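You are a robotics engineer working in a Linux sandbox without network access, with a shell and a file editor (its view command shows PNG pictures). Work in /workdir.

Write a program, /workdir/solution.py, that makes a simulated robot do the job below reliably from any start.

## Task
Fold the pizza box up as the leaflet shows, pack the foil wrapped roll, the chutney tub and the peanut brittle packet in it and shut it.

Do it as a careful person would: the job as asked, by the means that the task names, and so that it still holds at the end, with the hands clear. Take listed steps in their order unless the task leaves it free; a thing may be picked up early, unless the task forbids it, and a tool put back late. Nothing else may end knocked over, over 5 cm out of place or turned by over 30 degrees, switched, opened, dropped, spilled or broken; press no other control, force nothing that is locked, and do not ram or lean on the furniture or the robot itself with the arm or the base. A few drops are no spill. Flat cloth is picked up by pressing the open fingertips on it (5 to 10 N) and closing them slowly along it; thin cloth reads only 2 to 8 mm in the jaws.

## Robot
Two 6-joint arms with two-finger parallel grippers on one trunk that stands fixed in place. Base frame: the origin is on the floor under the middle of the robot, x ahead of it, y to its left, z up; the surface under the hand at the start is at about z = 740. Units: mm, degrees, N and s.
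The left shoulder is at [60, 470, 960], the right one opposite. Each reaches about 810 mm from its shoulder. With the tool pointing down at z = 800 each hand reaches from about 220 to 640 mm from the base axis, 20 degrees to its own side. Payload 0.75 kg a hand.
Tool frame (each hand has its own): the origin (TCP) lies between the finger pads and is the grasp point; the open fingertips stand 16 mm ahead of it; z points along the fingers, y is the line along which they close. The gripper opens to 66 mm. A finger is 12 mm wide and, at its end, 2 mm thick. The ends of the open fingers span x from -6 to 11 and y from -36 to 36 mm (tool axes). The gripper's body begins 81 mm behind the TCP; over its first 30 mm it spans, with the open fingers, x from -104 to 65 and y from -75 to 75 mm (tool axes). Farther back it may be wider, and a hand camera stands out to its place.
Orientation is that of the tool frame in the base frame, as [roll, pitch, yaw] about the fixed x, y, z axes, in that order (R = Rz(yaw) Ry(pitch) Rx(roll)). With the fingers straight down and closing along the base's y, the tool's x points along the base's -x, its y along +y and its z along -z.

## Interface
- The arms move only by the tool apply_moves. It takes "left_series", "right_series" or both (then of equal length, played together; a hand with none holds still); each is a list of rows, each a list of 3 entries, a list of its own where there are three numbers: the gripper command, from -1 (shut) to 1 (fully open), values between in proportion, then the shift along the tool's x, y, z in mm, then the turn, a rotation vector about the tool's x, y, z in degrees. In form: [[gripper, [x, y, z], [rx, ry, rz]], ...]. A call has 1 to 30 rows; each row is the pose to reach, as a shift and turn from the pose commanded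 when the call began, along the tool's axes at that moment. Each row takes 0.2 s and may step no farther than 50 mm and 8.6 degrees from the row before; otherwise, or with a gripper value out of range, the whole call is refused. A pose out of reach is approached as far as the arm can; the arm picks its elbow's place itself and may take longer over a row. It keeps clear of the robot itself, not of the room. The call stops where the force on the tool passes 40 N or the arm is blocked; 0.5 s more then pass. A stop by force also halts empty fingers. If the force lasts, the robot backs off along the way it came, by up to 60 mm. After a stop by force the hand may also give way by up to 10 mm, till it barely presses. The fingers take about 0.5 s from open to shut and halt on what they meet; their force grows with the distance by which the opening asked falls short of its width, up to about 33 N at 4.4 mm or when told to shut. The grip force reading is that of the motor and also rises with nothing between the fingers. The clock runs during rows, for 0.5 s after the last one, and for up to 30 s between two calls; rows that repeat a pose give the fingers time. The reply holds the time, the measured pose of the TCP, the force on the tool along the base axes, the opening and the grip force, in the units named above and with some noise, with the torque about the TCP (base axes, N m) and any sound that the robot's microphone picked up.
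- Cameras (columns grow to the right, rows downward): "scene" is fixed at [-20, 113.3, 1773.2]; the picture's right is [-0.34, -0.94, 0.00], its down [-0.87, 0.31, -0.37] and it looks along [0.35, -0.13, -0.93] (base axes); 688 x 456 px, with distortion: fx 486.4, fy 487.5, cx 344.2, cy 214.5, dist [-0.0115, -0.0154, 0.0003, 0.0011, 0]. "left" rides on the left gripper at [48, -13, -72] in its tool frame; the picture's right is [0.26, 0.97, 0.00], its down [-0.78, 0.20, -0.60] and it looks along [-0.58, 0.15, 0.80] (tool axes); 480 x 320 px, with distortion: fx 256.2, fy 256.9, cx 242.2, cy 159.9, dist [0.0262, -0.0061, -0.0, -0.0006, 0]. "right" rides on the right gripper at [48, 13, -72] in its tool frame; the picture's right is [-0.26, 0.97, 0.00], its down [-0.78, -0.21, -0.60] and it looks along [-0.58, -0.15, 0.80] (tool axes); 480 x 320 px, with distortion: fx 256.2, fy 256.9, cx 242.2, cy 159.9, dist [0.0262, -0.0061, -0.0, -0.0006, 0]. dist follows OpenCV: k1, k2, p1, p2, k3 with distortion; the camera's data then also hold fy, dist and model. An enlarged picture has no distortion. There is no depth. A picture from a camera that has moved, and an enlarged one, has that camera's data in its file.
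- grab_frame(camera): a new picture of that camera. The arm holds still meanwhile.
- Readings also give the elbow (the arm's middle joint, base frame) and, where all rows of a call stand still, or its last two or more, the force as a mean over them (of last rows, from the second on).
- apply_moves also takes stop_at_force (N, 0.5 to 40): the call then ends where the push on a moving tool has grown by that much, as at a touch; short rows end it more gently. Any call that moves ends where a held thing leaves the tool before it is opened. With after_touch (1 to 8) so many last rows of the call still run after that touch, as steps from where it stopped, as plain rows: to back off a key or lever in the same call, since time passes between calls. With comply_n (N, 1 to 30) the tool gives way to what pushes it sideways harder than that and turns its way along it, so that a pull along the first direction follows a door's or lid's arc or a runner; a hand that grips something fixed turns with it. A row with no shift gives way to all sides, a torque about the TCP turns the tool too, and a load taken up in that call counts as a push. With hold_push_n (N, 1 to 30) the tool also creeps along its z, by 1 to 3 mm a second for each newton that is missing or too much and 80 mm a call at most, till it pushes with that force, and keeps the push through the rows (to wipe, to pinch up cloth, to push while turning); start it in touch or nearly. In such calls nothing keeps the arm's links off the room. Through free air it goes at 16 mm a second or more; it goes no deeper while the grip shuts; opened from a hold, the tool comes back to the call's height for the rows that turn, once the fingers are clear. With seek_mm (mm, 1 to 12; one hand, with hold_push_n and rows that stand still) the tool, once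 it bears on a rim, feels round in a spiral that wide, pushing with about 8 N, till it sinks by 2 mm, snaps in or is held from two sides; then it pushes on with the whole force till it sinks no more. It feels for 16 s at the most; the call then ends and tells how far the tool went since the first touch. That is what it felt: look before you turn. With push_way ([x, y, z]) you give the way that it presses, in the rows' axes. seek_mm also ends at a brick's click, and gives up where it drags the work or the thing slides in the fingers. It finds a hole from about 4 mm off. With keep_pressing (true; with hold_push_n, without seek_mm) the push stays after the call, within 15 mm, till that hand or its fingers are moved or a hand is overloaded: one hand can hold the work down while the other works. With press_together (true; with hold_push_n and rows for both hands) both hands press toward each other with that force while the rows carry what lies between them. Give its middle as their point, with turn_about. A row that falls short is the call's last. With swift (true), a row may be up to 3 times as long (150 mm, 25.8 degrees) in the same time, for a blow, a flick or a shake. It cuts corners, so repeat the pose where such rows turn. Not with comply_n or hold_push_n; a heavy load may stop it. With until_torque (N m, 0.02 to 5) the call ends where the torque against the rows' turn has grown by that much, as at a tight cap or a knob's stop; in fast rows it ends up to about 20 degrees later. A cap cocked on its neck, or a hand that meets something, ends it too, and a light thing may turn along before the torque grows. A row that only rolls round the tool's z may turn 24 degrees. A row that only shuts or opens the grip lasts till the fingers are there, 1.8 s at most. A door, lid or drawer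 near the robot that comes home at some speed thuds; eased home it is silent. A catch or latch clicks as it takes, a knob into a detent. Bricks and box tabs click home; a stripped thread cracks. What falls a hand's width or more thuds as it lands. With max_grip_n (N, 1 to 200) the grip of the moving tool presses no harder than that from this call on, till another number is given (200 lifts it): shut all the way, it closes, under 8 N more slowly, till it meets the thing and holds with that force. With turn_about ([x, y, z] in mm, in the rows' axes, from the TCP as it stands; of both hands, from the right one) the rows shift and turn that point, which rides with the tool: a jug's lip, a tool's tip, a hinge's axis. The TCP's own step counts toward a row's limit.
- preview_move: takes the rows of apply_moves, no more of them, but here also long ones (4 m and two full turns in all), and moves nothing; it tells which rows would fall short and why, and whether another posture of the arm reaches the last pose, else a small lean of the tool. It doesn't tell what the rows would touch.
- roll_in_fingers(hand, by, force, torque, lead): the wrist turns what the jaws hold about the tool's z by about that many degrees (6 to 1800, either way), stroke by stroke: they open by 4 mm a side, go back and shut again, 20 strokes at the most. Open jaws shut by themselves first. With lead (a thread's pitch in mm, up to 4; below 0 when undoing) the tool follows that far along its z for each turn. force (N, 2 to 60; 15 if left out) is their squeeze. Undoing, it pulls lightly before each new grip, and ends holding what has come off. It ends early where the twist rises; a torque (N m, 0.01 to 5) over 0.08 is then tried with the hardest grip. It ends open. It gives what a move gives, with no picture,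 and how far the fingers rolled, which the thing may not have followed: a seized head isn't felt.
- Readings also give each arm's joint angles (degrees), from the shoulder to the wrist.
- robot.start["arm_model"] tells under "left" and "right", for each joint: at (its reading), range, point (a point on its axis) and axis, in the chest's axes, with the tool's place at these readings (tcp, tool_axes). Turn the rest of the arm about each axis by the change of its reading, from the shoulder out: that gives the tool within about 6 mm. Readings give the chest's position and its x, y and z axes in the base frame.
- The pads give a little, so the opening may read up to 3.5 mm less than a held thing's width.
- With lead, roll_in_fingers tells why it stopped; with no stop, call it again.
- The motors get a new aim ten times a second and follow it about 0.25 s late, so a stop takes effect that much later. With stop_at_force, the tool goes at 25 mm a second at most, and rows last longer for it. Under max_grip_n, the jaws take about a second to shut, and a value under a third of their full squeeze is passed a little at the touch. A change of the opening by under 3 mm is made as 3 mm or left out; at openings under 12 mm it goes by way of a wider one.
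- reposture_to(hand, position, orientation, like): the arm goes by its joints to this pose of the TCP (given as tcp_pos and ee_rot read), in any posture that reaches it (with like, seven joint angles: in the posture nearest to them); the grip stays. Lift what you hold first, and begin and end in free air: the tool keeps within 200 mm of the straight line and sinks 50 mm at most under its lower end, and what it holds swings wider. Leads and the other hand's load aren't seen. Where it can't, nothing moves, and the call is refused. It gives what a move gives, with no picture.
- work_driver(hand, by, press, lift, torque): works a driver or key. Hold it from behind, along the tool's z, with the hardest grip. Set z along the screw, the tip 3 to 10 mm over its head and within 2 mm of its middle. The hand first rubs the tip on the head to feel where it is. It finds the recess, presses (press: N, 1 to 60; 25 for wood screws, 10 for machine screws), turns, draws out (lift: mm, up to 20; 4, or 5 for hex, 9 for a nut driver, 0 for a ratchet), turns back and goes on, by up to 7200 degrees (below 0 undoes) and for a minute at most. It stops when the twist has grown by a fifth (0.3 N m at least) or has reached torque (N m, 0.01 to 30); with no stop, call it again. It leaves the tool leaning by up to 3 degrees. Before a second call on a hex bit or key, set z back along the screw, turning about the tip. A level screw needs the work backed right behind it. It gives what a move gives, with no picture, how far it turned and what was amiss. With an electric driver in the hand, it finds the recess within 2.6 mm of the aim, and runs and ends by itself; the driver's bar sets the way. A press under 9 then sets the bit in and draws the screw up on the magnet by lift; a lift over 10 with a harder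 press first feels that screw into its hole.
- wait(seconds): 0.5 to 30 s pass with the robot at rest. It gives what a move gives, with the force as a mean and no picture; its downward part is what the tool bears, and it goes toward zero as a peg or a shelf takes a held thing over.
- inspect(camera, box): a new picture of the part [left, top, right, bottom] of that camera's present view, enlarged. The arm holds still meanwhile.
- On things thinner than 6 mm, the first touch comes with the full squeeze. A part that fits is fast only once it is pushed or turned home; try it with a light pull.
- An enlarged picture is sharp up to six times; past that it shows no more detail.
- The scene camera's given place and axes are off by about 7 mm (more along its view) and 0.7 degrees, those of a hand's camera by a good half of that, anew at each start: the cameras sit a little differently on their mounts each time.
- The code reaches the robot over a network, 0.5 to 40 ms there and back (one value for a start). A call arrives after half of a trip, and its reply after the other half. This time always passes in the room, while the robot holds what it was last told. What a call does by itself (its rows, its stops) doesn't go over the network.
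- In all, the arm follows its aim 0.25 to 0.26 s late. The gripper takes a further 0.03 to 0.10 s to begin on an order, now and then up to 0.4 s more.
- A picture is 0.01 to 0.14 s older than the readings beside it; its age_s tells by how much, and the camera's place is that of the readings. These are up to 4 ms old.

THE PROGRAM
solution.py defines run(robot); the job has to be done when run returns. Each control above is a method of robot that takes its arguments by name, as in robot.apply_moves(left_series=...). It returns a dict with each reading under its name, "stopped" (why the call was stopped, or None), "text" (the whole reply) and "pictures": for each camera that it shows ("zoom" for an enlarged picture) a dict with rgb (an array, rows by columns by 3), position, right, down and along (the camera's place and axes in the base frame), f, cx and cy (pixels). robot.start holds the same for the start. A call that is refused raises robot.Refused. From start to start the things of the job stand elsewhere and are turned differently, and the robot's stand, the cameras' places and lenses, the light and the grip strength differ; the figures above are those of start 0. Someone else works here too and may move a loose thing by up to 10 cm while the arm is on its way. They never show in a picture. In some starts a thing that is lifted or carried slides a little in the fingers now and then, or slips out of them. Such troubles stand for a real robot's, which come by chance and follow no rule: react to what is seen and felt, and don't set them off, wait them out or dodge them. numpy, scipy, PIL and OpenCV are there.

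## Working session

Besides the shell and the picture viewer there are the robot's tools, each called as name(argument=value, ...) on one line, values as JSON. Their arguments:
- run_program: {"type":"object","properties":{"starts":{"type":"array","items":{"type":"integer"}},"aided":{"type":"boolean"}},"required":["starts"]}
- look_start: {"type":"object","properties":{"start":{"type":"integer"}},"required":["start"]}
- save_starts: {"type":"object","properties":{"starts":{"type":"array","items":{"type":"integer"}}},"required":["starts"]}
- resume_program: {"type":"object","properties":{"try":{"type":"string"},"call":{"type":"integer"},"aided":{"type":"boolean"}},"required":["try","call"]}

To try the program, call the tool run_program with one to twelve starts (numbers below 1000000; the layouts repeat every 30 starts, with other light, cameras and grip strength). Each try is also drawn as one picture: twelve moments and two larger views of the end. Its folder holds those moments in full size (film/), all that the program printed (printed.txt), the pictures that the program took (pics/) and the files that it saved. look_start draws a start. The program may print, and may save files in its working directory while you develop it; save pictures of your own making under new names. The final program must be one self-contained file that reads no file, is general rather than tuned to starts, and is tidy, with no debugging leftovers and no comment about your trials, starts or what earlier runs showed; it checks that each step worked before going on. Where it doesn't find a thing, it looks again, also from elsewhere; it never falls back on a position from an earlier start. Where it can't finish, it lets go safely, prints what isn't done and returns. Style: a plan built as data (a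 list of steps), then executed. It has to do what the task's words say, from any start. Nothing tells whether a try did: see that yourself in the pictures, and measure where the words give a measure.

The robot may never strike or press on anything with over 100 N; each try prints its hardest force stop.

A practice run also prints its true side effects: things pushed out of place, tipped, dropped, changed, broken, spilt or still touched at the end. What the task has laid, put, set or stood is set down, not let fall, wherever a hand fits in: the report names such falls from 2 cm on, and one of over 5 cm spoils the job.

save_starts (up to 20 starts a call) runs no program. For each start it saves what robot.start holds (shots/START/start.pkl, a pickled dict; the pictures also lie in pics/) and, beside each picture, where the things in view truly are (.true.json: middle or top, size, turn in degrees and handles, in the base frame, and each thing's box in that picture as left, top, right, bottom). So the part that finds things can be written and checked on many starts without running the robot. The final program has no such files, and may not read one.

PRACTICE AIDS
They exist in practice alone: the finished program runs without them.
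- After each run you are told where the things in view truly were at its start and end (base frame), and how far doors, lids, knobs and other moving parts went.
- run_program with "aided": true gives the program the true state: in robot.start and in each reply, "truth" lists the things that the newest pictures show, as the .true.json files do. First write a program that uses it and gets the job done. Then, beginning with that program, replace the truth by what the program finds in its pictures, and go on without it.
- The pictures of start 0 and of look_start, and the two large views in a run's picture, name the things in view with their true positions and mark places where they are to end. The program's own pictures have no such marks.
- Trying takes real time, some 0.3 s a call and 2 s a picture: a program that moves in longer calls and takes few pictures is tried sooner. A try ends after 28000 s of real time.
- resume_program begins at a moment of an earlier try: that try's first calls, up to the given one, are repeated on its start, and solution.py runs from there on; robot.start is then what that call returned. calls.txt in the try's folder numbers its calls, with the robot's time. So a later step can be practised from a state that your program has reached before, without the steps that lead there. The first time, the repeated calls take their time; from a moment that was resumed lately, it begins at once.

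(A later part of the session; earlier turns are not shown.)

```bash
cd /workdir && cat src/a_geom.py src/c_motion.py
```

```text
import re
from collections import namedtuple
from itertools import product

import cv2
import numpy as np
from scipy.ndimage import map_coordinates
from scipy.spatial import cKDTree
from scipy.spatial.transform import Rotation

TABLE = 740.0
CARD = 2.8
HANDS = ("left", "right")
TIP = np.array([2.5, 0.0, 16.0])      # middle of the shut fingertips, tool frame
JAW = 66.0


class Trouble(Exception):
    """A step cannot be finished."""


class OutOfReach(Trouble):
    """An arm falls short of a pose. `remedy` is the way in which the work had better be shifted."""

    def __init__(self, text, remedy):
        super().__init__(text)
        self.remedy = remedy


# ---------------------------------------------------------------- poses

def vec(*a):
    return np.array(a, float)


def unit(v):
    return np.asarray(v, float) / np.linalg.norm(v)


def rodrigues(v):
    return cv2.Rodrigues(np.asarray(v, float))[0]


def rotvec(R):
    return Rotation.from_matrix(R).as_rotvec()


def spin(axis, degrees):
    return rodrigues(np.radians(degrees) * unit(axis))


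def pose(p=(0, 0, 0), R=np.eye(3)):
    T = np.eye(4)
    T[:3, :3], T[:3, 3] = R, p
    return T


def nudge(x):
    """Pose from a shift and a rotation vector."""
    return pose(x[:3], rodrigues(x[3:6]))


def hinge(point, axis, degrees):
    R = spin(axis, degrees)
    return pose(point - R @ point, R)


def apply(T, P):
    return np.asarray(P, float) @ T[:3, :3].T + T[:3, 3]


def aim(along, camera_side):
    """Tool axes with the fingers pointing `along` and the hand's camera toward `camera_side`."""
    z = unit(along)
    x = unit(camera_side - z * (z @ camera_side))
    return np.c_[x, np.cross(z, x), z]


def blend(A, B, t):
    turn = rodrigues(t * rotvec(A[:3, :3].T @ B[:3, :3]))
    return pose(A[:3, 3] + t * (B[:3, 3] - A[:3, 3]), A[:3, :3] @ turn)


def gap(A, B):
    """Distance (mm) and angle (degrees) between two poses."""
    return np.linalg.norm(A[:3, 3] - B[:3, 3]), np.degrees(np.linalg.norm(rotvec(A[:3, :3].T @ B[:3, :3])))


X, Y, Z = np.eye(3)
DOWN = aim(-Z, -X)
inv = np.linalg.inv


# ---------------------------------------------------------------- the blank
# Box frame: origin under the middle of the floor panel, y toward the front wall, z up.

def both_halves(half):
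    return half + [(-x, y) for x, y in half[::-1]]


def make_panels():
    """name -> (parent, point on the crease, crease axis, outline when flat)"""
    panels = {
        "floor": (None, None, None, both_halves([(81.5, -86.5), (81.5, 86.5)])),
        "front": ("floor", (0, 86.5), X, both_halves([(81.5, 86.5), (82.7, 93), (82.7, 137.6)])),
        "top": ("front", (0, 137.6), X, both_halves([(78.5, 137.6), (78.5, 144.3)])),
        "inner": ("top", (0, 144.3), X, both_halves(
            [(78.5, 144.3), (75.5, 192), (62, 192), (60, 195), (30, 195), (28, 192)])),
        "back": ("floor", (0, -86.5), -X, both_halves([(81, -137.7), (81, -86.5)])),
        "lid": ("back", (0, -137.7), -X, both_halves([(77, -300), (77, -137.7)])),
        "flap": ("lid", (0, -300), -X, both_halves([(60, -343), (71.5, -300)])),
    }
    side = [(81.5, -83.2), (132, -83.2), (132, 83.2), (81.5, 83.2)]
    ear = [(84.7, 83.2), (130.2, 83.2), (130.2, 121), (120.2, 142), (84.7, 142)]
    wing = [(77, -293), (119.6, -277), (119.6, -191), (111, -175), (101, -160), (92, -150.5), (84, -145.5), (77, -144)]
    for s, name in SIDES.items():
        def put(points, sy=1):
            return [(s * x, sy * y) for x, y in points][::s * sy]
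        panels[name + " side"] = ("floor", (s * 81.5, 0), -s * Y, put(side))
        panels[name + " front ear"] = (name + " side", (0, 83.2), X, put(ear))
        panels[name + " back ear"] = (name + " side", (0, -83.2), -X, put(ear, -1))
        panels[name + " wing"] = ("lid", (s * 77, 0), -s * Y, put(wing))
    return panels


SIDES = {1: "far", -1: "near"}
PANELS = make_panels()
CREASES = list(PANELS)[1:]
SLOTS = [[(s * x, y) for x, y in [(26.5, 77), (26.5, 81.5), (63, 81.5), (63, 77)]][::s] for s in SIDES]


def panel_poses(angles):
    """Where each flat panel has gone, in the box frame, at these crease angles."""
    poses = {"floor": np.eye(4)}
    for name in CREASES:
        parent, point, axis, _ = PANELS[name]
        poses[name] = poses[parent] @ hinge(vec(*point, CARD / 2), axis, angles.get(name, 0.0))
    return poses


def carried_by(name, crease):
    return name is not None and (name == crease or carried_by(PANELS[name][0], crease))


def sample_edges():
    points, tangents, owners = [], [], []
    for i, (name, panel) in enumerate(PANELS.items()):
        for outline in [panel[3]] + (SLOTS if name == "floor" else []):
            outline = np.array(outline, float)
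            for a, b in zip(outline, np.roll(outline, -1, 0)):
                n = max(1, int(np.linalg.norm(b - a) / 1.5))
                for z in (0, CARD):
                    points += [[*(a + (k + 0.5) / n * (b - a)), z] for k in range(n)]
                    tangents += [[*unit(b - a), 0]] * n
                    owners += [i] * n
    return np.array(points), np.array(tangents), np.array(owners)


EDGE_POINTS, EDGE_TANGENTS, EDGE_OWNERS = sample_edges()
CARRIED = np.array([[carried_by(name, crease) for crease in CREASES] for name in PANELS])


# ---------------------------------------------------------------- the arms

class Chain:
    """Kinematics of one arm; joint angles in degrees."""
    USED = [0, 1, 3, 4, 5, 6]
    GIVE = vec(0.2, 0.15, 0.1, 0.57, 0.33, 0.5)             # degrees per N m
    FRICTION = vec(0.13, 0.12, 0.19, 0.19, 0.18, 0.15)      # degrees
    FRICTION_PER_LOAD = vec(0, 0.095, 0.07, 0, 0, 0)

    def __init__(self, model, chest):
        def pick(key):
            return np.array(model[key], float)[self.USED]
        self.zero, self.range = pick("at"), pick("range")
        self.points = pick("point") + chest
        self.axes = np.array([unit(a) for a in pick("axis")])
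        self.tool = pose(model["tcp"] + chest, Rotation.from_matrix(np.transpose(model["tool_axes"])).as_matrix())

    def forward(self, q):
        """Tool pose, and a point on and the direction of each joint axis."""
        T, points, axes = np.eye(4), [], []
        for point, axis, angle in zip(self.points, self.axes, q - self.zero):
            points.append(apply(T, point))
            axes.append(T[:3, :3] @ axis)
            T = T @ hinge(point, axis, angle)
        return T @ self.tool, np.array(points), np.array(axes)

    def solve(self, goal, q):
        """Joint angles near q that reach the goal, or None."""
        q = np.array(q, float)
        for _ in range(40):
            T, points, axes = self.forward(q)
            miss = np.r_[goal[:3, 3] - T[:3, 3], 200 * cv2.Rodrigues(goal[:3, :3] @ T[:3, :3].T)[0].ravel()]
            if np.linalg.norm(miss) < 0.05:
                return q
            J = np.r_[np.cross(axes, T[:3, 3] - points).T, 200 * axes.T]
            step = np.linalg.solve(J.T @ J + 10 * np.eye(6), J.T @ miss)
            q += np.degrees(step * min(1, 0.3 / np.abs(step).max()))
        return None

    def lag(self, q, push):
        """Degrees by which each joint gives under the arm's weight and a push (N) of the fingertips,
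        and by which friction holds it back."""
        T, points, axes = self.forward(q)
        loads = [(points[1:3].mean(0), -7.8 * Z), (points[2:4].mean(0), -4.9 * Z), (points[3:5].mean(0), -3.9 * Z),
                 (points[4] + 100 * T[:3, 2], -6.6 * Z), (apply(T, TIP), -push)]
        torque = vec(*(sum(np.cross(at - points[j], force) @ axes[j] for at, force in loads[max(j - 1, 0):]) / 1000
                       for j in range(6)))
        return self.GIVE * torque, self.FRICTION + self.FRICTION_PER_LOAD * np.abs(torque)

    def natural(self, goal):
        """A first guess at the elbow-up posture for a goal."""
        reach = apply(goal, (0, 0, -200)) - self.points[1]
        start = self.points[4] - self.points[1]
        swing = np.degrees(np.arctan2(np.cross(start, reach)[2], start[:2] @ reach[:2])) * self.axes[0][2]
        q = vec(self.zero[0] + swing, 30, 85, 0, 65, 0)
        T, _, axes = self.forward(q)
        q[5] = np.degrees(np.arctan2(np.cross(T[:3, 0], goal[:3, 0]) @ axes[5], T[:3, 0] @ goal[:3, 0]))
        return q

    def margin(self, q):
        """Degrees left to the nearest joint limit or to a straight elbow."""
        if q is None:
            return -90.0
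        return min((q - self.range[:, 0]).min(), (self.range[:, 1] - q).min(), q[2] - 20)


# ---------------------------------------------------------------- the robot

# A waypoint: tool pose, jaw opening, push of the fingertips (N); None keeps what was.
To = namedtuple("To", "pose jaw push by_joints", defaults=(None, None, None, False))
FREE = np.zeros(3)
REST = {"left": pose((270, 500, 1000), DOWN), "right": pose((270, -560, 1000), DOWN)}
SIDE = {"left": 1, "right": -1}
OTHER = {"left": "right", "right": "left"}
HULL = np.array([(x, y, z) for xs, ys, zs in (((-20, 20), (-78, 78), (-72, -100)), ((58,), (-25, 25), (-68, -92)),
                                              ((-104,), (-22, 22), (-100, -150)))
                 for x in xs for y in ys for z in zs], float)      # corners of the gripper's body


def finger(R, point, width=0.0, which=0):
    """Tool pose that puts the inner end of one fingertip (which: +1, -1; 0 for the middle) at a point."""
    return pose(point - R @ (TIP + which * width / 2 * Y), R)


class Arm:
    """What one arm has been told."""

    def __init__(self, chain, q):
        self.chain, self.jaw = chain, JAW
        self.restart(q)
        self.halted(q)

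    def restart(self, q):
        """Go on from where the arm stands."""
        self.wanted, self.push, self.way, self.trim = q, FREE, np.zeros(6), np.zeros(6)
        self.aim = q - self.chain.lag(q, FREE)[0]

    def halted(self, q):
        """After a stop the robot commands what holds the arm where it is; that is known only roughly."""
        self.sent, self.rough = self.chain.forward(q - self.chain.lag(q, FREE)[0])[0], True

    def command(self, q, push):
        """The pose to ask for so that the joints come to q in spite of load and friction."""
        give, friction = self.chain.lag(q, push)
        self.way = np.clip(self.way + (q - give - self.aim) / 0.15, -1, 1)
        self.wanted, self.push, self.aim = q, push, q - give
        return self.chain.forward(self.aim + friction * self.way + self.trim)[0]


class Body:
    """The robot, driven in true coordinates."""

    def __init__(self, robot):
        self.robot, self.reply = robot, robot.start
        chest = np.array(robot.start["chest position"], float)
        self.chains = {h: Chain(robot.start["arm_model"][h], chest) for h in HANDS}
        self.arms = {h: Arm(self.chains[h], self.q(h)) for h in HANDS}
        for hand in HANDS:
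            self.confirm(hand)
        self.belief = Belief(self.chains)
        self.overview = View("scene", robot.start["pictures"]["scene"])
        self.leaflet, self.heard = np.zeros((0, 2)), ""

    def q(self, hand):
        return np.array(self.reply[hand + "_joint angles"], float)[Chain.USED]

    def read(self, hand):
        R = Rotation.from_euler("xyz", self.reply[hand + "_ee_rot"], degrees=True).as_matrix()
        return pose(self.reply[hand + "_tcp_pos"], R)

    def tool(self, hand):
        return self.belief.correction(hand, self.q(hand)) @ self.read(hand)

    def goal(self, hand):
        q = self.arms[hand].wanted
        return self.belief.correction(hand, q) @ self.chains[hand].forward(q)[0]

    def miss(self, hand):
        """How far the fingertips stand from where they are to be."""
        return apply(self.tool(hand), TIP) - apply(self.goal(hand), TIP)

    def width(self, hand):
        return self.reply[hand + "_grip_width"]

    def posture(self, hand, goal):
        """Joint readings for a goal in the elbow-up posture, or None."""
        q = self.belief.joints_for(hand, goal, self.chains[hand].natural(goal))
        if q is not None:
            q[5] = (q[5] + 180) % 360 - 180
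        return q

    def leaflet_foot(self, low, high):
        """The least x that the leaflet takes up between these y."""
        x, y = self.leaflet.T
        return x[(y > low) & (y < high)].min(initial=1000.0)

    def roomy(self, goal):
        """Whether the gripper's body is clear of the table, the robot's plate and shoulders and the leaning leaflet."""
        return all(z > TABLE + 28 and (x > 188 or z > 842) and np.hypot(x - 60, abs(y) - 470) > 140
                   and x < self.leaflet_foot(y - 30, y + 30) + (z - TABLE) / 2 - 10 for x, y, z in apply(goal, HULL))

    def can(self, hand, *goals):
        """Whether the hand can go through these poses."""
        if not all(map(self.roomy, goals)):
            return False
        q = self.posture(hand, goals[0])
        for goal in goals[1:]:
            if self.chains[hand].margin(q) > 4:
                q = self.belief.joints_for(hand, goal, q)
        return self.chains[hand].margin(q) > 4

    def rows(self, hand, path, pace):
        """Waypoints cut into steps of (joint readings, opening, push)."""
        arm, rows = self.arms[hand], []
        here, q, jaw, push = self.goal(hand), arm.wanted, arm.jaw, arm.push
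        for to in path:
            goal, new_jaw, new_push = (old if new is None else new for old, new in zip((here, jaw, push), to))
            far, turn = gap(here, goal)
            far = max(far, np.linalg.norm(new_push - push))
            if to.by_joints:
                arm.trim = np.zeros(6)
                end = self.posture(hand, goal)
                n = 1 if end is None else int(max(far / pace, np.abs(end - q).max() / 5, turn / 5)) + 1
                steps = [end] if end is None else list(np.linspace(q, end, n + 1)[1:])
            else:
                n, steps = int(max(far / pace, turn / min(6, pace / 2))) + 1, []
                for i in range(n):
                    steps.append(q if q is None else self.belief.joints_for(hand, blend(here, goal, (i + 1) / n), q))
                    q = steps[-1]
            if min(map(arm.chain.margin, steps)) < 0:
                raise OutOfReach(f"the {hand} hand cannot reach {goal[:3, 3].round()}", self.homeward(hand, goal))
            shares = np.arange(1, n + 1) / n
            rows += [(step, jaw + (new_jaw - jaw) * t, push + (new_push - push) * t) for step, t in zip(steps, shares)]
            here, q, jaw, push = goal, steps[-1], new_jaw, new_push
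        return rows

    def move(self, paths, pace=30.0, carrying=False, **options):
        """Run the hands' waypoints together. Unless a thing is being carried, card that slips from between the
        fingers is no reason to stop."""
        for h, path in paths.items():
            if path[0].by_joints and self.arms[h].rough:
                self.confirm(h)
        plans = {h: self.rows(h, path, pace) for h, path in paths.items()}
        watch(self, plans)
        still = {h: (arm.sent, arm.jaw) for h, arm in self.arms.items()}
        rows = []
        for i in range(max(map(len, plans.values()))):
            steps = {h: plan[min(i, len(plan) - 1)] for h, plan in plans.items()}
            rows.append({**still, **{h: (self.arms[h].command(q, push), jaw) for h, (q, jaw, push) in steps.items()}})
        hands, slips = list(plans), 0
        while rows:
            rows = self.in_small_steps(rows)
            done = self.send(hands, rows[:30], options)
            stopped = self.reply["stopped"]
            if stopped:
                hands, slips = HANDS, slips + 1
                for h, arm in self.arms.items():
                    arm.halted(self.q(h))
                if carrying or slips > 8 or "left the tool" not in stopped:
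                    for h, arm in self.arms.items():
                        arm.restart(self.q(h))
                    if "out of reach" in stopped:
                        raise OutOfReach(stopped.split(";")[0], X if "robot's body" in stopped else FREE)
                    raise Trouble(stopped.split(";")[0])
            rows = rows[done:]

    def confirm(self, hand):
        """In free air, make the robot's commanded pose exactly the one on record."""
        arm = self.arms[hand]
        turn = Rotation.from_matrix(arm.sent[:3, :3]).as_euler("xyz", degrees=True)
        self.reply = self.robot.reposture_to(hand=hand, position=arm.sent[:3, 3].tolist(), orientation=turn.tolist(),
                                             like=self.reply[hand + "_joint angles"])
        arm.rough = False

    def in_small_steps(self, rows):
        last, steps = {h: arm.sent for h, arm in self.arms.items()}, []
        for row in rows:
            n = int(max(np.max(np.divide(gap(last[h], row[h][0]), (48, 8.3))) for h in HANDS)) + 1
            steps += [{h: (blend(last[h], row[h][0], (k + 1) / n), row[h][1]) for h in HANDS} for k in range(n)]
            last = {h: row[h][0] for h in HANDS}
        return steps

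    def send(self, hands, rows, options):
        """One call of rows; gives how many of them were run."""
        series = {}
        for h in hands:
            arm, series[h + "_series"] = self.arms[h], []
            back = inv(arm.sent)
            for row in rows:
                arm.sent, arm.jaw = row[h]
                step = back @ arm.sent
                grip = float(np.clip(2 * arm.jaw / JAW - 1, -1, 1))
                series[h + "_series"].append([grip, step[:3, 3].tolist(), np.degrees(rotvec(step[:3, :3])).tolist()])
        self.reply = self.robot.apply_moves(**series, **options)
        self.listen()
        short = re.search(r"\w+ hand out of reach.*", self.reply["text"])
        if short and not self.reply["stopped"]:
            self.reply["stopped"] = short[0]
        if not self.reply["stopped"]:
            return len(rows)
        row = re.search(r"row (\d+)", self.reply["stopped"])
        return int(row[1]) - 1 if row else len(rows) - 1

    def go(self, hand, *path, **options):
        self.move({hand: path}, **options)

    def listen(self):
        self.heard += " ".join(re.findall(r"heard:.*", self.reply["text"]))

    def dwell(self, seconds=6.0):
        self.reply = self.robot.wait(seconds=seconds)
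        self.listen()

    def homeward(self, hand, goal):
        return unit((self.chains[hand].points[1] - goal[:3, 3]) * (1, 1, 0))

    def drawn_in(self, hand, goal):
        """A pose shifted toward the shoulder as far as it takes to reach it."""
        options = (pose(shift * self.homeward(hand, goal)) @ goal for shift in range(0, 100, 5))
        return next((T for T in options if self.chains[hand].margin(self.posture(hand, T)) > 1), goal)

    def above(self, hand, goal):
        return self.drawn_in(hand, pose(max(0, TABLE + 160 - goal[2, 3]) * Z) @ goal)

    def reach(self, hand, to, grip=10):
        """Come down to a waypoint from above, with the grip limited to so many N from now on."""
        self.go(hand, To(self.above(hand, to.pose), to.jaw, FREE, True), pace=45, max_grip_n=grip)
        self.go(hand, to)

    def rest(self, *hands):
        """Take the hands up and out of the scene camera's view of the table."""
        paths = {}
        for hand in hands:
            here = self.goal(hand)
            if gap(here, REST[hand])[0] > 30:
                up = self.above(hand, pose(max(0, TABLE + 150 - here[2, 3]) * SIDE[hand] * Y / 2) @ here)
                paths[hand] = To(up, None, FREE), To(REST[hand], JAW, FREE, True)
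        if paths:
            self.move(paths, pace=45)

    def view_from(self, hand, target, R, nearest=200):
        """A picture of a point by a hand's camera, with about these tool axes, from as near as may be; or None."""
        back = np.cross(target - self.chains[hand].points[1], Z)
        for lean, distance in product((0, 12, -12, 24, -24, 36), range(nearest, 400, 30)):
            axes = spin(back, lean) @ R
            goal = pose(target - axes @ (vec(48, 0, -72) + distance * vec(-0.42, 0, 0.91)), axes)
            if goal[2, 3] > TABLE + 95 and self.can(hand, goal):
                try:
                    self.reach(hand, To(goal, JAW))
                except OutOfReach:
                    pass        # the view from where the hand has got to serves as well
                return self.picture(hand)
        return None

    def settle(self, hand, within=1.2, **options):
        """Work against friction until the hand stands at its goal."""
        arm = self.arms[hand]
        for _ in range(3):
            if np.linalg.norm(self.miss(hand)) < within:
                break
            miss = np.clip(arm.wanted - self.q(hand), -1.5, 1.5)
            arm.trim = np.clip(arm.trim + 0.8 * miss, -0.8, 0.8)
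            arm.way = np.where(np.abs(miss) > 0.15, np.sign(miss), arm.way)
            self.go(hand, To(), **options)

    def picture(self, camera):
        view = View(camera, self.robot.grab_frame(camera=camera)["pictures"][camera])
        if camera != "scene":
            view.q, view.width = self.q(camera), self.width(camera)
        return view

    def enlarged(self, points, margin=10):
        """An enlarged scene picture that holds these points."""
        uv = self.overview.pixels(apply(inv(self.belief.eye(self.overview)), points))
        size = self.overview.rgb.shape[1::-1]
        box = np.r_[np.clip(uv.min(0) - margin, 0, np.subtract(size, 40)), np.clip(uv.max(0) + margin, 40, size)]
        return View("scene", self.robot.inspect(camera="scene", box=[int(b) for b in box])["pictures"]["zoom"])
```

```bash
cd /workdir && cat src/b_vision.py
```

```text
# ---------------------------------------------------------------- pictures

def sample(image, uv):
    return map_coordinates(image, uv.T[::-1], order=1, mode="nearest")


def is_table(warmth, green, light):
    return (warmth < 0.2) & (light > -0.8)


def is_card(warmth, green, light):
    return (warmth > 0.6) & (warmth < 1.4) & (green < 0.17) & (light > -1.1)


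def is_yellow(warmth, green, light):
    return (warmth > 1.0) & (green > 0.17)


def is_green(warmth, green, light):
    return (warmth < 1.0) & (green > 0.27) & (light > -0.45)


def is_pale(warmth, green, light):
    return (warmth > 0.24) & (warmth < 0.62) & (np.abs(green) < 0.15) & (light > -0.35)


ROOM = np.array([[140.0, 780.0], [-800.0, 600.0]])      # x and y range of the maps


def cells(points, step):
    """Column and row of points in a map."""
    return ((np.asarray(points)[..., :2] - ROOM[:, 0]) / step)[..., ::-1]


def places(mask, step):
    return np.argwhere(mask) * step + ROOM[:, 0]


def disc(radius):
    return cv2.getStructuringElement(cv2.MORPH_ELLIPSE, (2 * int(radius) + 1,) * 2)


def blobs(mask, opening, closing):
    """The filled patches of a mask, as contours."""
    mask = cv2.morphologyEx(mask.astype(np.uint8), cv2.MORPH_CLOSE, disc(closing))
    mask = cv2.morphologyEx(mask, cv2.MORPH_OPEN, disc(opening))
    return cv2.findContours(mask, cv2.RETR_EXTERNAL, cv2.CHAIN_APPROX_NONE)[0]


class View:
    """One picture with its camera's data. Colours are taken as log ratios to the table's blue, which is free of the
    camera's cast; edge points are kept undistorted, about the picture's centre."""

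    def __init__(self, camera, picture):
        self.camera, self.rgb, self.f = camera, picture["rgb"], picture["f"]
        self.K = np.array([[self.f, 0, picture["cx"]], [0, picture.get("fy", self.f), picture["cy"]], [0, 0, 1.0]])
        self.dist = np.array(picture.get("dist", np.zeros(5)), float)
        axes = np.c_[picture["right"], picture["down"], picture["along"]]
        self.given = pose(picture["position"], Rotation.from_matrix(axes).as_matrix())
        self.smooth = cv2.GaussianBlur(self.rgb.astype(np.float32), (0, 0), 0.7) + 8
        red, green, blue = np.log(self.smooth).transpose(2, 0, 1)
        tones = np.dstack([red - blue, green - (red + blue) / 2, green])
        lit = tones[green > np.percentile(green, 80) - 0.7]
        table = np.median(lit[lit[:, 0] < np.percentile(lit[:, 0], 3) + 0.15], axis=0)
        self.tones = tones - table
        self.tint = self.smooth[..., 0] - self.smooth[..., 2] * np.exp(table[0] + 0.4)
        self.q = self.width = self.outline = None

    def ideal(self, uv):
        if not len(uv):
            return np.zeros((0, 2))
        return cv2.undistortPoints(np.asarray(uv, float).reshape(-1, 1, 2), self.K, self.dist).reshape(-1, 2) * self.f

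    def pixels(self, in_camera):
        points = np.asarray(in_camera, float).reshape(-1, 1, 3)
        return cv2.projectPoints(points, np.zeros(3), np.zeros(3), self.K, self.dist)[0].reshape(-1, 2)

    def card_outline(self):
        """Points where brown card borders on the blue table, with outward normals."""
        tint, found = self.tint, []
        for across, (a, b) in enumerate(((tint[:-1], tint[1:]), (tint[:, :-1], tint[:, 1:]))):
            v, u = np.nonzero(a * b < 0)
            t = a[v, u] / (a[v, u] - b[v, u])
            found.append(np.c_[u + t * across, v + t * (1 - across)])
        uv = np.vstack(found)
        gy, gx = np.gradient(cv2.GaussianBlur(np.clip(self.tones[..., 0], 0, 0.8), (0, 0), 1.2))
        n = -np.c_[sample(gx, uv), sample(gy, uv)]
        n /= np.linalg.norm(n, axis=1)[:, None] + 1e-9

        def tones(depth):
            return [sample(tone, uv - depth * n) for tone in self.tones.transpose(2, 0, 1)]

        good = (is_card(*tones(2)) | is_card(*tones(3.5))) & (is_table(*tones(-2)) | is_table(*tones(-3.5)))
        good &= ~is_yellow(*tones(5))
        return self.ideal(uv[good]), n[good]

    def from_above(self, eye, height, step):
        """The tones on a level plane, as maps over x and y; not-a-number where the picture doesn't reach."""
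        x, y = np.meshgrid(*(np.arange(low, high, step) for low, high in ROOM), indexing="ij")
        P = apply(inv(eye), np.dstack([x, y, np.full(x.shape, height)]))
        xy = P[..., :2] / np.maximum(P[..., 2:], 1)
        r2 = np.square(xy).sum(2, keepdims=True)
        uv = xy * (1 + self.dist[0] * r2 + self.dist[1] * r2 ** 2) * np.diag(self.K)[:2] + self.K[:2, 2]
        uv = np.where(r2 < 2, uv, -9).astype(np.float32)
        maps = cv2.remap(self.tones, uv, None, cv2.INTER_LINEAR, borderValue=(np.nan,) * 3)
        return maps.transpose(2, 0, 1)

    def dark_outline(self):
        """Points where something black borders on anything lighter, with outward normals."""
        light = self.smooth.sum(2)
        level = np.log(light)
        v, u = np.nonzero(cv2.Canny(np.clip((level - 3) * 60, 0, 255).astype(np.uint8), 25, 60, L2gradient=True))
        gy, gx = np.gradient(level)
        uv, n = np.c_[u, v].astype(float), np.c_[gx[v, u], gy[v, u]]
        n /= np.linalg.norm(n, axis=1)[:, None] + 1e-9
        dark, bright = sample(light, uv - 4 * n), sample(light, uv + 4 * n)
        good = (bright > 1.6 * dark) & (dark < 0.5 * np.percentile(light, 85))
        uv, n, half = uv[good], n[good], (dark + bright)[good] / 2
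        for _ in range(3):
            slope = np.maximum(sample(light, uv + n / 2) - sample(light, uv - n / 2), 1)
            uv = uv + n * np.clip((half - sample(light, uv)) / slope, -1, 1)[:, None]
        return self.ideal(uv), n


def project_edges(points, tangents, f):
    """Ideal pixels and picture normals of edge points given in the camera's frame."""
    xy = points[:, :2] / np.maximum(points[:, 2:], 1)
    way = tangents[:, :2] - xy * tangents[:, 2:]
    way /= np.linalg.norm(way, axis=1)[:, None] + 1e-9
    return xy * f, np.c_[way[:, 1], -way[:, 0]]


def finger_edges(width):
    """Points and tangents along the outline of both fingertips, tool frame."""
    points, tangents = [], []
    for s in (1, -1):
        y = width / 2 + 0.1
        for a, b in (((7.2, y + 2.86, 16), (13.5, y + 14.9, -14)), ((-1.5, y, 16), (6.5, y, 16)),
                     ((-2.3, y, 16), (-14.5, y + 3.5, -19))):
            a, b = vec(*a) * (1, s, 1), vec(*b) * (1, s, 1)
            points += [a + t * (b - a) for t in np.linspace(0.08, 0.92, 25)]
            tangents += [b - a] * 25
    return np.array(points), np.array(tangents)


def placed_edges(poses, which=slice(None)):
    T = np.array(list(poses.values()))[EDGE_OWNERS[which]]
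    points = np.einsum("nij,nj->ni", T[:, :3, :3], EDGE_POINTS[which]) + T[:, :3, 3]
    return points, np.einsum("nij,nj->ni", T[:, :3, :3], EDGE_TANGENTS[which])


def silhouette(view, poses):
    """Edge points on the box's outer outline: indices, ideal pixels, outward normals. Poses: camera frame."""
    points, tangents = placed_edges(poses)
    xy, n = project_edges(points, tangents, view.f)
    border = 80
    origin = view.K[:2, 2] + border
    mask = np.zeros([2 * (size + 2 * border) for size in view.rgb.shape[:2]], np.uint8)

    def corners(name, outline, heights):
        P = apply(poses[name], [(x, y, z) for z in heights for x, y in outline])
        return ((P[:, :2] / np.maximum(P[:, 2:], 10) * view.f + origin) * 32).clip(-1e7, 1e7).astype(np.int32)

    for name, panel in PANELS.items():
        if name == "inner":
            for z in (0, CARD / 2, CARD):
                cv2.fillPoly(mask, [corners(name, panel[3], [z])], 1, shift=4)
        else:
            cv2.fillConvexPoly(mask, cv2.convexHull(corners(name, panel[3], (0, CARD))), 1, shift=4)
        for slot in SLOTS if name == "floor" else ():
            cv2.fillConvexPoly(mask, corners(name, slot, [CARD / 2]), 0, shift=4)

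    def bare(p):
        u, v = np.round((p + origin) * 2).clip(-1, 1e6).astype(int).T
        inside = (u >= 0) & (v >= 0) & (u < mask.shape[1]) & (v < mask.shape[0])
        return inside & (mask[v * inside, u * inside] == 0)

    ahead, behind = bare(xy + n), bare(xy - n)
    which = np.nonzero((ahead != behind) & (points[:, 2] > 15))[0]
    return which, xy[which], np.where(ahead[:, None], n, -n)[which]


def pair(xy, n, other_xy, other_n, radius):
    """For each edge point the nearest like-facing other one, and whether it is near enough."""
    weight = 2 * radius + 3
    far, nearest = cKDTree(np.c_[other_xy, weight * other_n]).query(np.c_[xy, weight * n])
    return nearest, far < 2.5 * radius + 3


def pixel_slopes(points, n, f):
    """How far an edge moves along its normal for each mm that its point moves in the camera's frame."""
    return np.c_[n, -(n * points[:, :2]).sum(1) / points[:, 2]] * f / points[:, 2:]


class Belief:
    """Joint estimate, with covariance, of the arms' and cameras' errors, the box's pose and its crease angles."""
    JOINTS = {"left": slice(0, 6), "right": slice(6, 12)}
    FOOT = {"left": slice(12, 18), "right": slice(18, 24)}
    MOUNT = {"left": slice(24, 30), "right": slice(30, 36), "scene": slice(36, 42)}
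    BOX = slice(42, 48)
    FOLDS = slice(48, 48 + len(CREASES))
    JITTER = slice(FOLDS.stop, FOLDS.stop + 6)

    def __init__(self, chains):
        self.chains = chains
        self.x = np.zeros(self.JITTER.stop)
        joints, foot = [1.0, 1.0, 1.2, 2.5, 2.5, 2.5], [1.5] * 3 + [0.003] * 3
        mount, scene = [3, 3, 4] + [0.005] * 3, [6, 6, 12] + [0.012] * 3
        spread = joints * 2 + foot * 2 + mount * 2 + scene + [1] * 6 + [0.1] * len(CREASES) + [1] * 6
        self.P = np.diag(np.square(spread))

    def reset(self, part, value, spread):
        """Forget what is known about a part of the state and start it anew."""
        self.x[part] = value
        self.P[part, :] = 0
        self.P[:, part] = 0
        self.P[part, part] = np.diag(np.square(np.broadcast_to(spread, self.x[part].shape)))

    def put(self, box):
        """The box should have come to this pose."""
        self.reset(self.BOX, [*box[:3, 3], 0, 0, np.arctan2(box[1, 0], box[0, 0])], [10, 10, 0.2, 1e-3, 1e-3, 0.05])

    def loosen(self, shift, turn):
        """The box may have slid on the table."""
        self.P[self.BOX, self.BOX] += np.diag(np.square([shift, shift, 0, 0, 0, np.radians(turn)]))

    def expect(self, crease, angle, spread):
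        i = self.FOLDS.start + CREASES.index(crease)
        self.reset(slice(i, i + 1), angle, spread)

    @property
    def box(self):
        b = self.x[self.BOX]
        return pose(b[:3], rodrigues([b[3], b[4], 0]) @ rodrigues(b[5] * Z))

    @property
    def angles(self):
        return dict(zip(CREASES, self.x[self.FOLDS]))

    def outline(self):
        poses = panel_poses(self.angles)
        return np.vstack([apply(self.box @ poses[name], [(x, y, 0) for x, y in PANELS[name][3]]) for name in PANELS])

    def doubt(self, crease):
        i = self.FOLDS.start + CREASES.index(crease)
        return np.sqrt(self.P[i, i])

    def foot(self, hand):
        shoulder = pose(self.chains[hand].points[1])
        return shoulder @ nudge(self.x[self.FOOT[hand]]) @ inv(shoulder)

    def correction(self, hand, q):
        """Turns a pose as read at joint readings q into the true one."""
        chain = self.chains[hand]
        return self.foot(hand) @ chain.forward(q + self.x[self.JOINTS[hand]])[0] @ inv(chain.forward(q)[0])

    def joints_for(self, hand, goal, q):
        """Joint readings near q at which the tool truly stands at the goal, or None."""
        offsets = self.x[self.JOINTS[hand]]
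        true = self.chains[hand].solve(inv(self.foot(hand)) @ goal, q + offsets)
        return None if true is None else true - offsets

    def eye(self, view):
        """True pose of the camera that took a picture."""
        T = view.given @ nudge(self.x[self.MOUNT[view.camera]]) @ nudge(self.x[self.JITTER])
        return T if view.camera == "scene" else self.correction(view.camera, view.q) @ T

    def eye_slopes(self, view):
        """Shift and turn of the camera, in its own axes, for each entry of the state."""
        G = np.zeros((6, len(self.x)))
        G[:, self.MOUNT[view.camera]] = G[:, self.JITTER] = np.eye(6)
        if view.camera != "scene":
            T = self.eye(view)
            _, points, axes = self.chains[view.camera].forward(view.q)
            back = np.kron(np.eye(2), T[:3, :3].T)
            G[:, self.JOINTS[view.camera]] = back @ np.radians(np.c_[np.cross(axes, T[:3, 3] - points), axes]).T
            lever = np.cross(np.eye(3), T[:3, 3] - points[1]).T
            G[:, self.FOOT[view.camera]] = back @ np.block([[np.eye(3), lever], [np.zeros((3, 3)), np.eye(3)]])
        return G

    def refine(self, measure, radii):
        """Robust Gauss-Newton update; measure(radius) gives misses (px), their slopes and their noise."""
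        x0, prior, H = self.x.copy(), inv(self.P), None
        for radius in radii:
            miss, J, noise = measure(radius)
            if len(miss) < 12:
                self.x = x0
                return np.zeros(0)
            w = 1 / (1 + (2 * miss / radius) ** 2) / np.maximum(noise, 2 * radius) ** 2
            H = J.T @ (J * w[:, None]) + prior
            self.x = self.x - np.linalg.solve(H, J.T @ (w * miss) + prior @ (self.x - x0))
        self.P = inv(H)
        return miss

    def see_fingers(self, view, tool):
        """Learn how a hand's camera sits on its mount from its own fingertips. `tool` is the pose as read."""
        seen, facing = view.dark_outline()
        if len(seen) < 50:
            return 0.0
        points, tangents = finger_edges(view.width)
        middles = np.c_[np.full(len(points), 2), np.sign(points[:, 1]) * (view.width / 2 + 3), np.zeros(len(points))]

        def measure(radius):
            T = inv(view.given @ nudge(self.x[self.MOUNT[view.camera]])) @ tool
            P = apply(T, points)
            xy, n = project_edges(P, tangents @ T[:3, :3].T, view.f)
            n *= np.sign(((xy - project_edges(apply(T, middles), P, view.f)[0]) * n).sum(1))[:, None]
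            nearest, good = pair(xy, n, seen, facing, radius)
            slopes = pixel_slopes(P, n, view.f)
            J = np.zeros((len(P), len(self.x)))
            J[:, self.MOUNT[view.camera]] = -np.c_[slopes, np.cross(P, slopes)]
            return ((xy - seen[nearest]) * n).sum(1)[good], J[good], 3.0

        return np.sum(np.abs(self.refine(measure, (25, 15, 10, 6, 4, 2, 1.5, 1.5))) < 0.8) / len(points)

    def find_box(self, view, turns):
        """Look for the box all over the table, turned by any of these angles; start anew there if it has moved."""
        step, size, eye = 4.0, 110, self.eye(view)
        tones = view.from_above(eye, TABLE, step)
        evidence = is_card(*tones).astype(np.float32) - is_table(*tones)
        poses, found = panel_poses(self.angles), []
        for turn in turns:
            box, stencil = self.box @ pose(R=spin(Z, turn)), np.zeros((2 * size + 1,) * 2, np.uint8)
            for name, panel in PANELS.items():
                P = apply(box @ poses[name], [(x, y, CARD) for x, y in panel[3]]) - eye[:3, 3]
                P = P * (TABLE - eye[2, 3]) / P[:, 2:] + eye[:3, 3] - box[:3, 3]
                cv2.fillPoly(stencil, [np.round(16 * (P[:, 1::-1] / step + size)).astype(np.int32)], 1, shift=4)
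            weights = 2.0 * stencil - cv2.dilate(stencil, disc(5))
            score = cv2.filter2D(evidence, -1, weights, borderType=cv2.BORDER_CONSTANT) / np.abs(weights).sum()
            found.append((score.max(), *places(score == score.max(), step)[0], turn))
            if turn == 0:
                here = sample(cv2.dilate(score, disc(2)), cells([box[:3, 3]], step))[0]
        best, x, y, turn = max(found)
        if best > here + 0.02:
            self.put(pose((x, y, TABLE), self.box[:3, :3] @ spin(Z, turn)))
        return best

    def near_box(self, view, seen, facing):
        """Those edge points whose rays pass near the box."""
        eye, corners = inv(self.box) @ self.eye(view), apply(inv(self.box), self.outline())
        rays = np.c_[seen / view.f, np.ones(len(seen))] @ eye[:3, :3].T
        near = np.zeros(len(seen), bool)
        for height in np.linspace(0, corners[:, 2].max(), 4):
            P = eye[:3, 3] + rays * (height - eye[2, 3]) / np.minimum(rays[:, 2:], -1e-3)
            near |= np.all((P > corners.min(0) - 50) & (P < corners.max(0) + 50), axis=1)
        return seen[near], facing[near]

    def see_box(self, view, reach):
        """Fit the box to a picture, searching `reach` mm wide. Gives the share of the outline that fits."""
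        view.outline = view.outline or self.near_box(view, *view.card_outline())
        seen, facing = view.outline
        if len(seen) < 30:
            return 0.0
        self.reset(self.JITTER, 0, [0.01] * 3 + [1e-5] * 3 if view.camera == "scene" else [0.5] * 3 + [0.003] * 3)
        scale = view.f / np.linalg.norm(self.eye(view)[:3, 3] - self.box[:3, 3])
        G = self.eye_slopes(view)

        def measure(radius):
            world = inv(self.eye(view))
            box = world @ self.box
            poses = {name: box @ T for name, T in panel_poses(self.angles).items()}
            which, xy, n = silhouette(view, poses)
            if len(which) < 12:
                return [], None, None
            nearest, good = pair(seen, facing, xy, n, radius)
            which, xy, n = which[nearest[good]], xy[nearest[good]], n[nearest[good]]
            P = placed_edges(poses, which)[0]
            slopes = pixel_slopes(P, n, view.f)
            J = -np.c_[slopes, np.cross(P, slopes)] @ G
            J[:, self.BOX] = np.c_[slopes @ world[:3, :3], np.cross(P - box[:3, 3], slopes) @ world[:3, :3]]
            for i, crease in enumerate(CREASES):
                _, point, axis, _ = PANELS[crease]
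                swing = np.cross(poses[crease][:3, :3] @ axis, P - apply(poses[crease], (*point, CARD / 2)))
                J[:, self.FOLDS.start + i] = np.radians((swing * slopes).sum(1)) * CARRIED[EDGE_OWNERS[which], i]
            return ((xy - seen[good]) * n).sum(1), J, 3.0 * max(1, scale)

        radii = [r for r in reach * scale * 0.7 ** np.arange(14) if r > 1.5] + [1.5] * 3
        miss = self.refine(measure, radii)
        return np.sum(np.abs(miss) < max(1.2, scale)) / len(seen)



# An item: its size, and the colour, height, length and breadth of the patch by which it is known.
Item = namedtuple("Item", "name size colour level patch")
ROLL = Item("foil wrapped roll", (115, 36, 24), is_pale, 22, (112, 32))
TUB = Item("chutney tub", (50, 50, 24), is_green, 24, (34, 34))
PACKET = Item("peanut brittle packet", (75, 40, 18), is_yellow, 9, (75, 40))
ITEMS = ROLL, TUB, PACKET


def spot(item, view, eye, roughly=False):
    """Pose of an item's foot, its length along x, or None if it is not wholly in the picture.
    Roughly, it may also lie askew or be partly hidden."""
    step, found = 1.5, []
    tones = view.from_above(eye, TABLE + item.level, step)
    mask = item.colour(*tones)
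    if item is ROLL:
        mask &= cv2.dilate(cv2.erode(is_green(*tones).astype(np.uint8), disc(2)), disc(11)) == 0
    if item is PACKET:
        glare = (tones[2] > 0.4) & (tones[0] > 0.2)
        mask |= glare & (cv2.dilate(cv2.erode(mask.astype(np.uint8), disc(1)), disc(10)) > 0)
    for contour in blobs(mask, 3 if item is ROLL else 1, 3 if item is TUB else 1):
        m = cv2.moments(contour if item is ROLL else cv2.convexHull(contour))
        if m["m00"] < 50:
            continue
        middle = vec(m["m01"], m["m10"]) / m["m00"] * step + ROOM[:, 0]
        spread = np.array([[m["mu02"], m["mu11"]], [m["mu11"], m["mu20"]]]) / m["m00"] * step ** 2
        if item is PACKET:
            smear = item.size[2] * (middle - eye[:2, 3]) / (eye[2, 3] - TABLE)
            spread -= np.outer(smear, smear) / 8
        sizes, axes = np.linalg.eigh(spread)
        sizes = np.sqrt(np.abs(sizes[::-1]) * (16 if item is TUB else 12)) + step
        misfit = np.max(np.abs(sizes - item.patch) / (5 + 0.08 * np.array(item.patch)))
        if misfit < 3 if roughly else misfit < 1 and in_plain_view(contour, tones, 9 if item is TUB else 4):
            found.append((misfit, *middle, np.degrees(np.arctan2(axes[1, 1], axes[0, 1]))))
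    if not found:
        return None
    _, x, y, turn = min(found)
    return pose((x, y, TABLE), spin(Z, 0 if item is TUB else turn))


def in_plain_view(contour, tones, distance):
    """Whether a patch lies on table or card, with no arm or picture's edge across it."""
    patch = cv2.drawContours(np.zeros(tones[0].shape, np.uint8), [contour], 0, 1, -1)
    around = tones[:, cv2.dilate(patch, disc(distance + 2)) > cv2.dilate(patch, disc(distance))]
    return np.mean((around[0] < 0.22) | (around[0] > 0.58) | (around[1] > 0.15)) > 0.8


def leaflet_points(view, eye):
    """Where the leaflet hides the table."""
    step = 4.0
    tones = view.from_above(eye, TABLE, step)
    mask = np.zeros(tones[0].shape, np.uint8)
    for contour in blobs(is_pale(*tones) & (tones[2] > 0.2), 2, 1):
        if cv2.contourArea(contour) * step ** 2 > 8000:
            cv2.drawContours(mask, [contour], 0, 1)
    points = places(mask, step)
    return points[points[:, 0] > 400]
```

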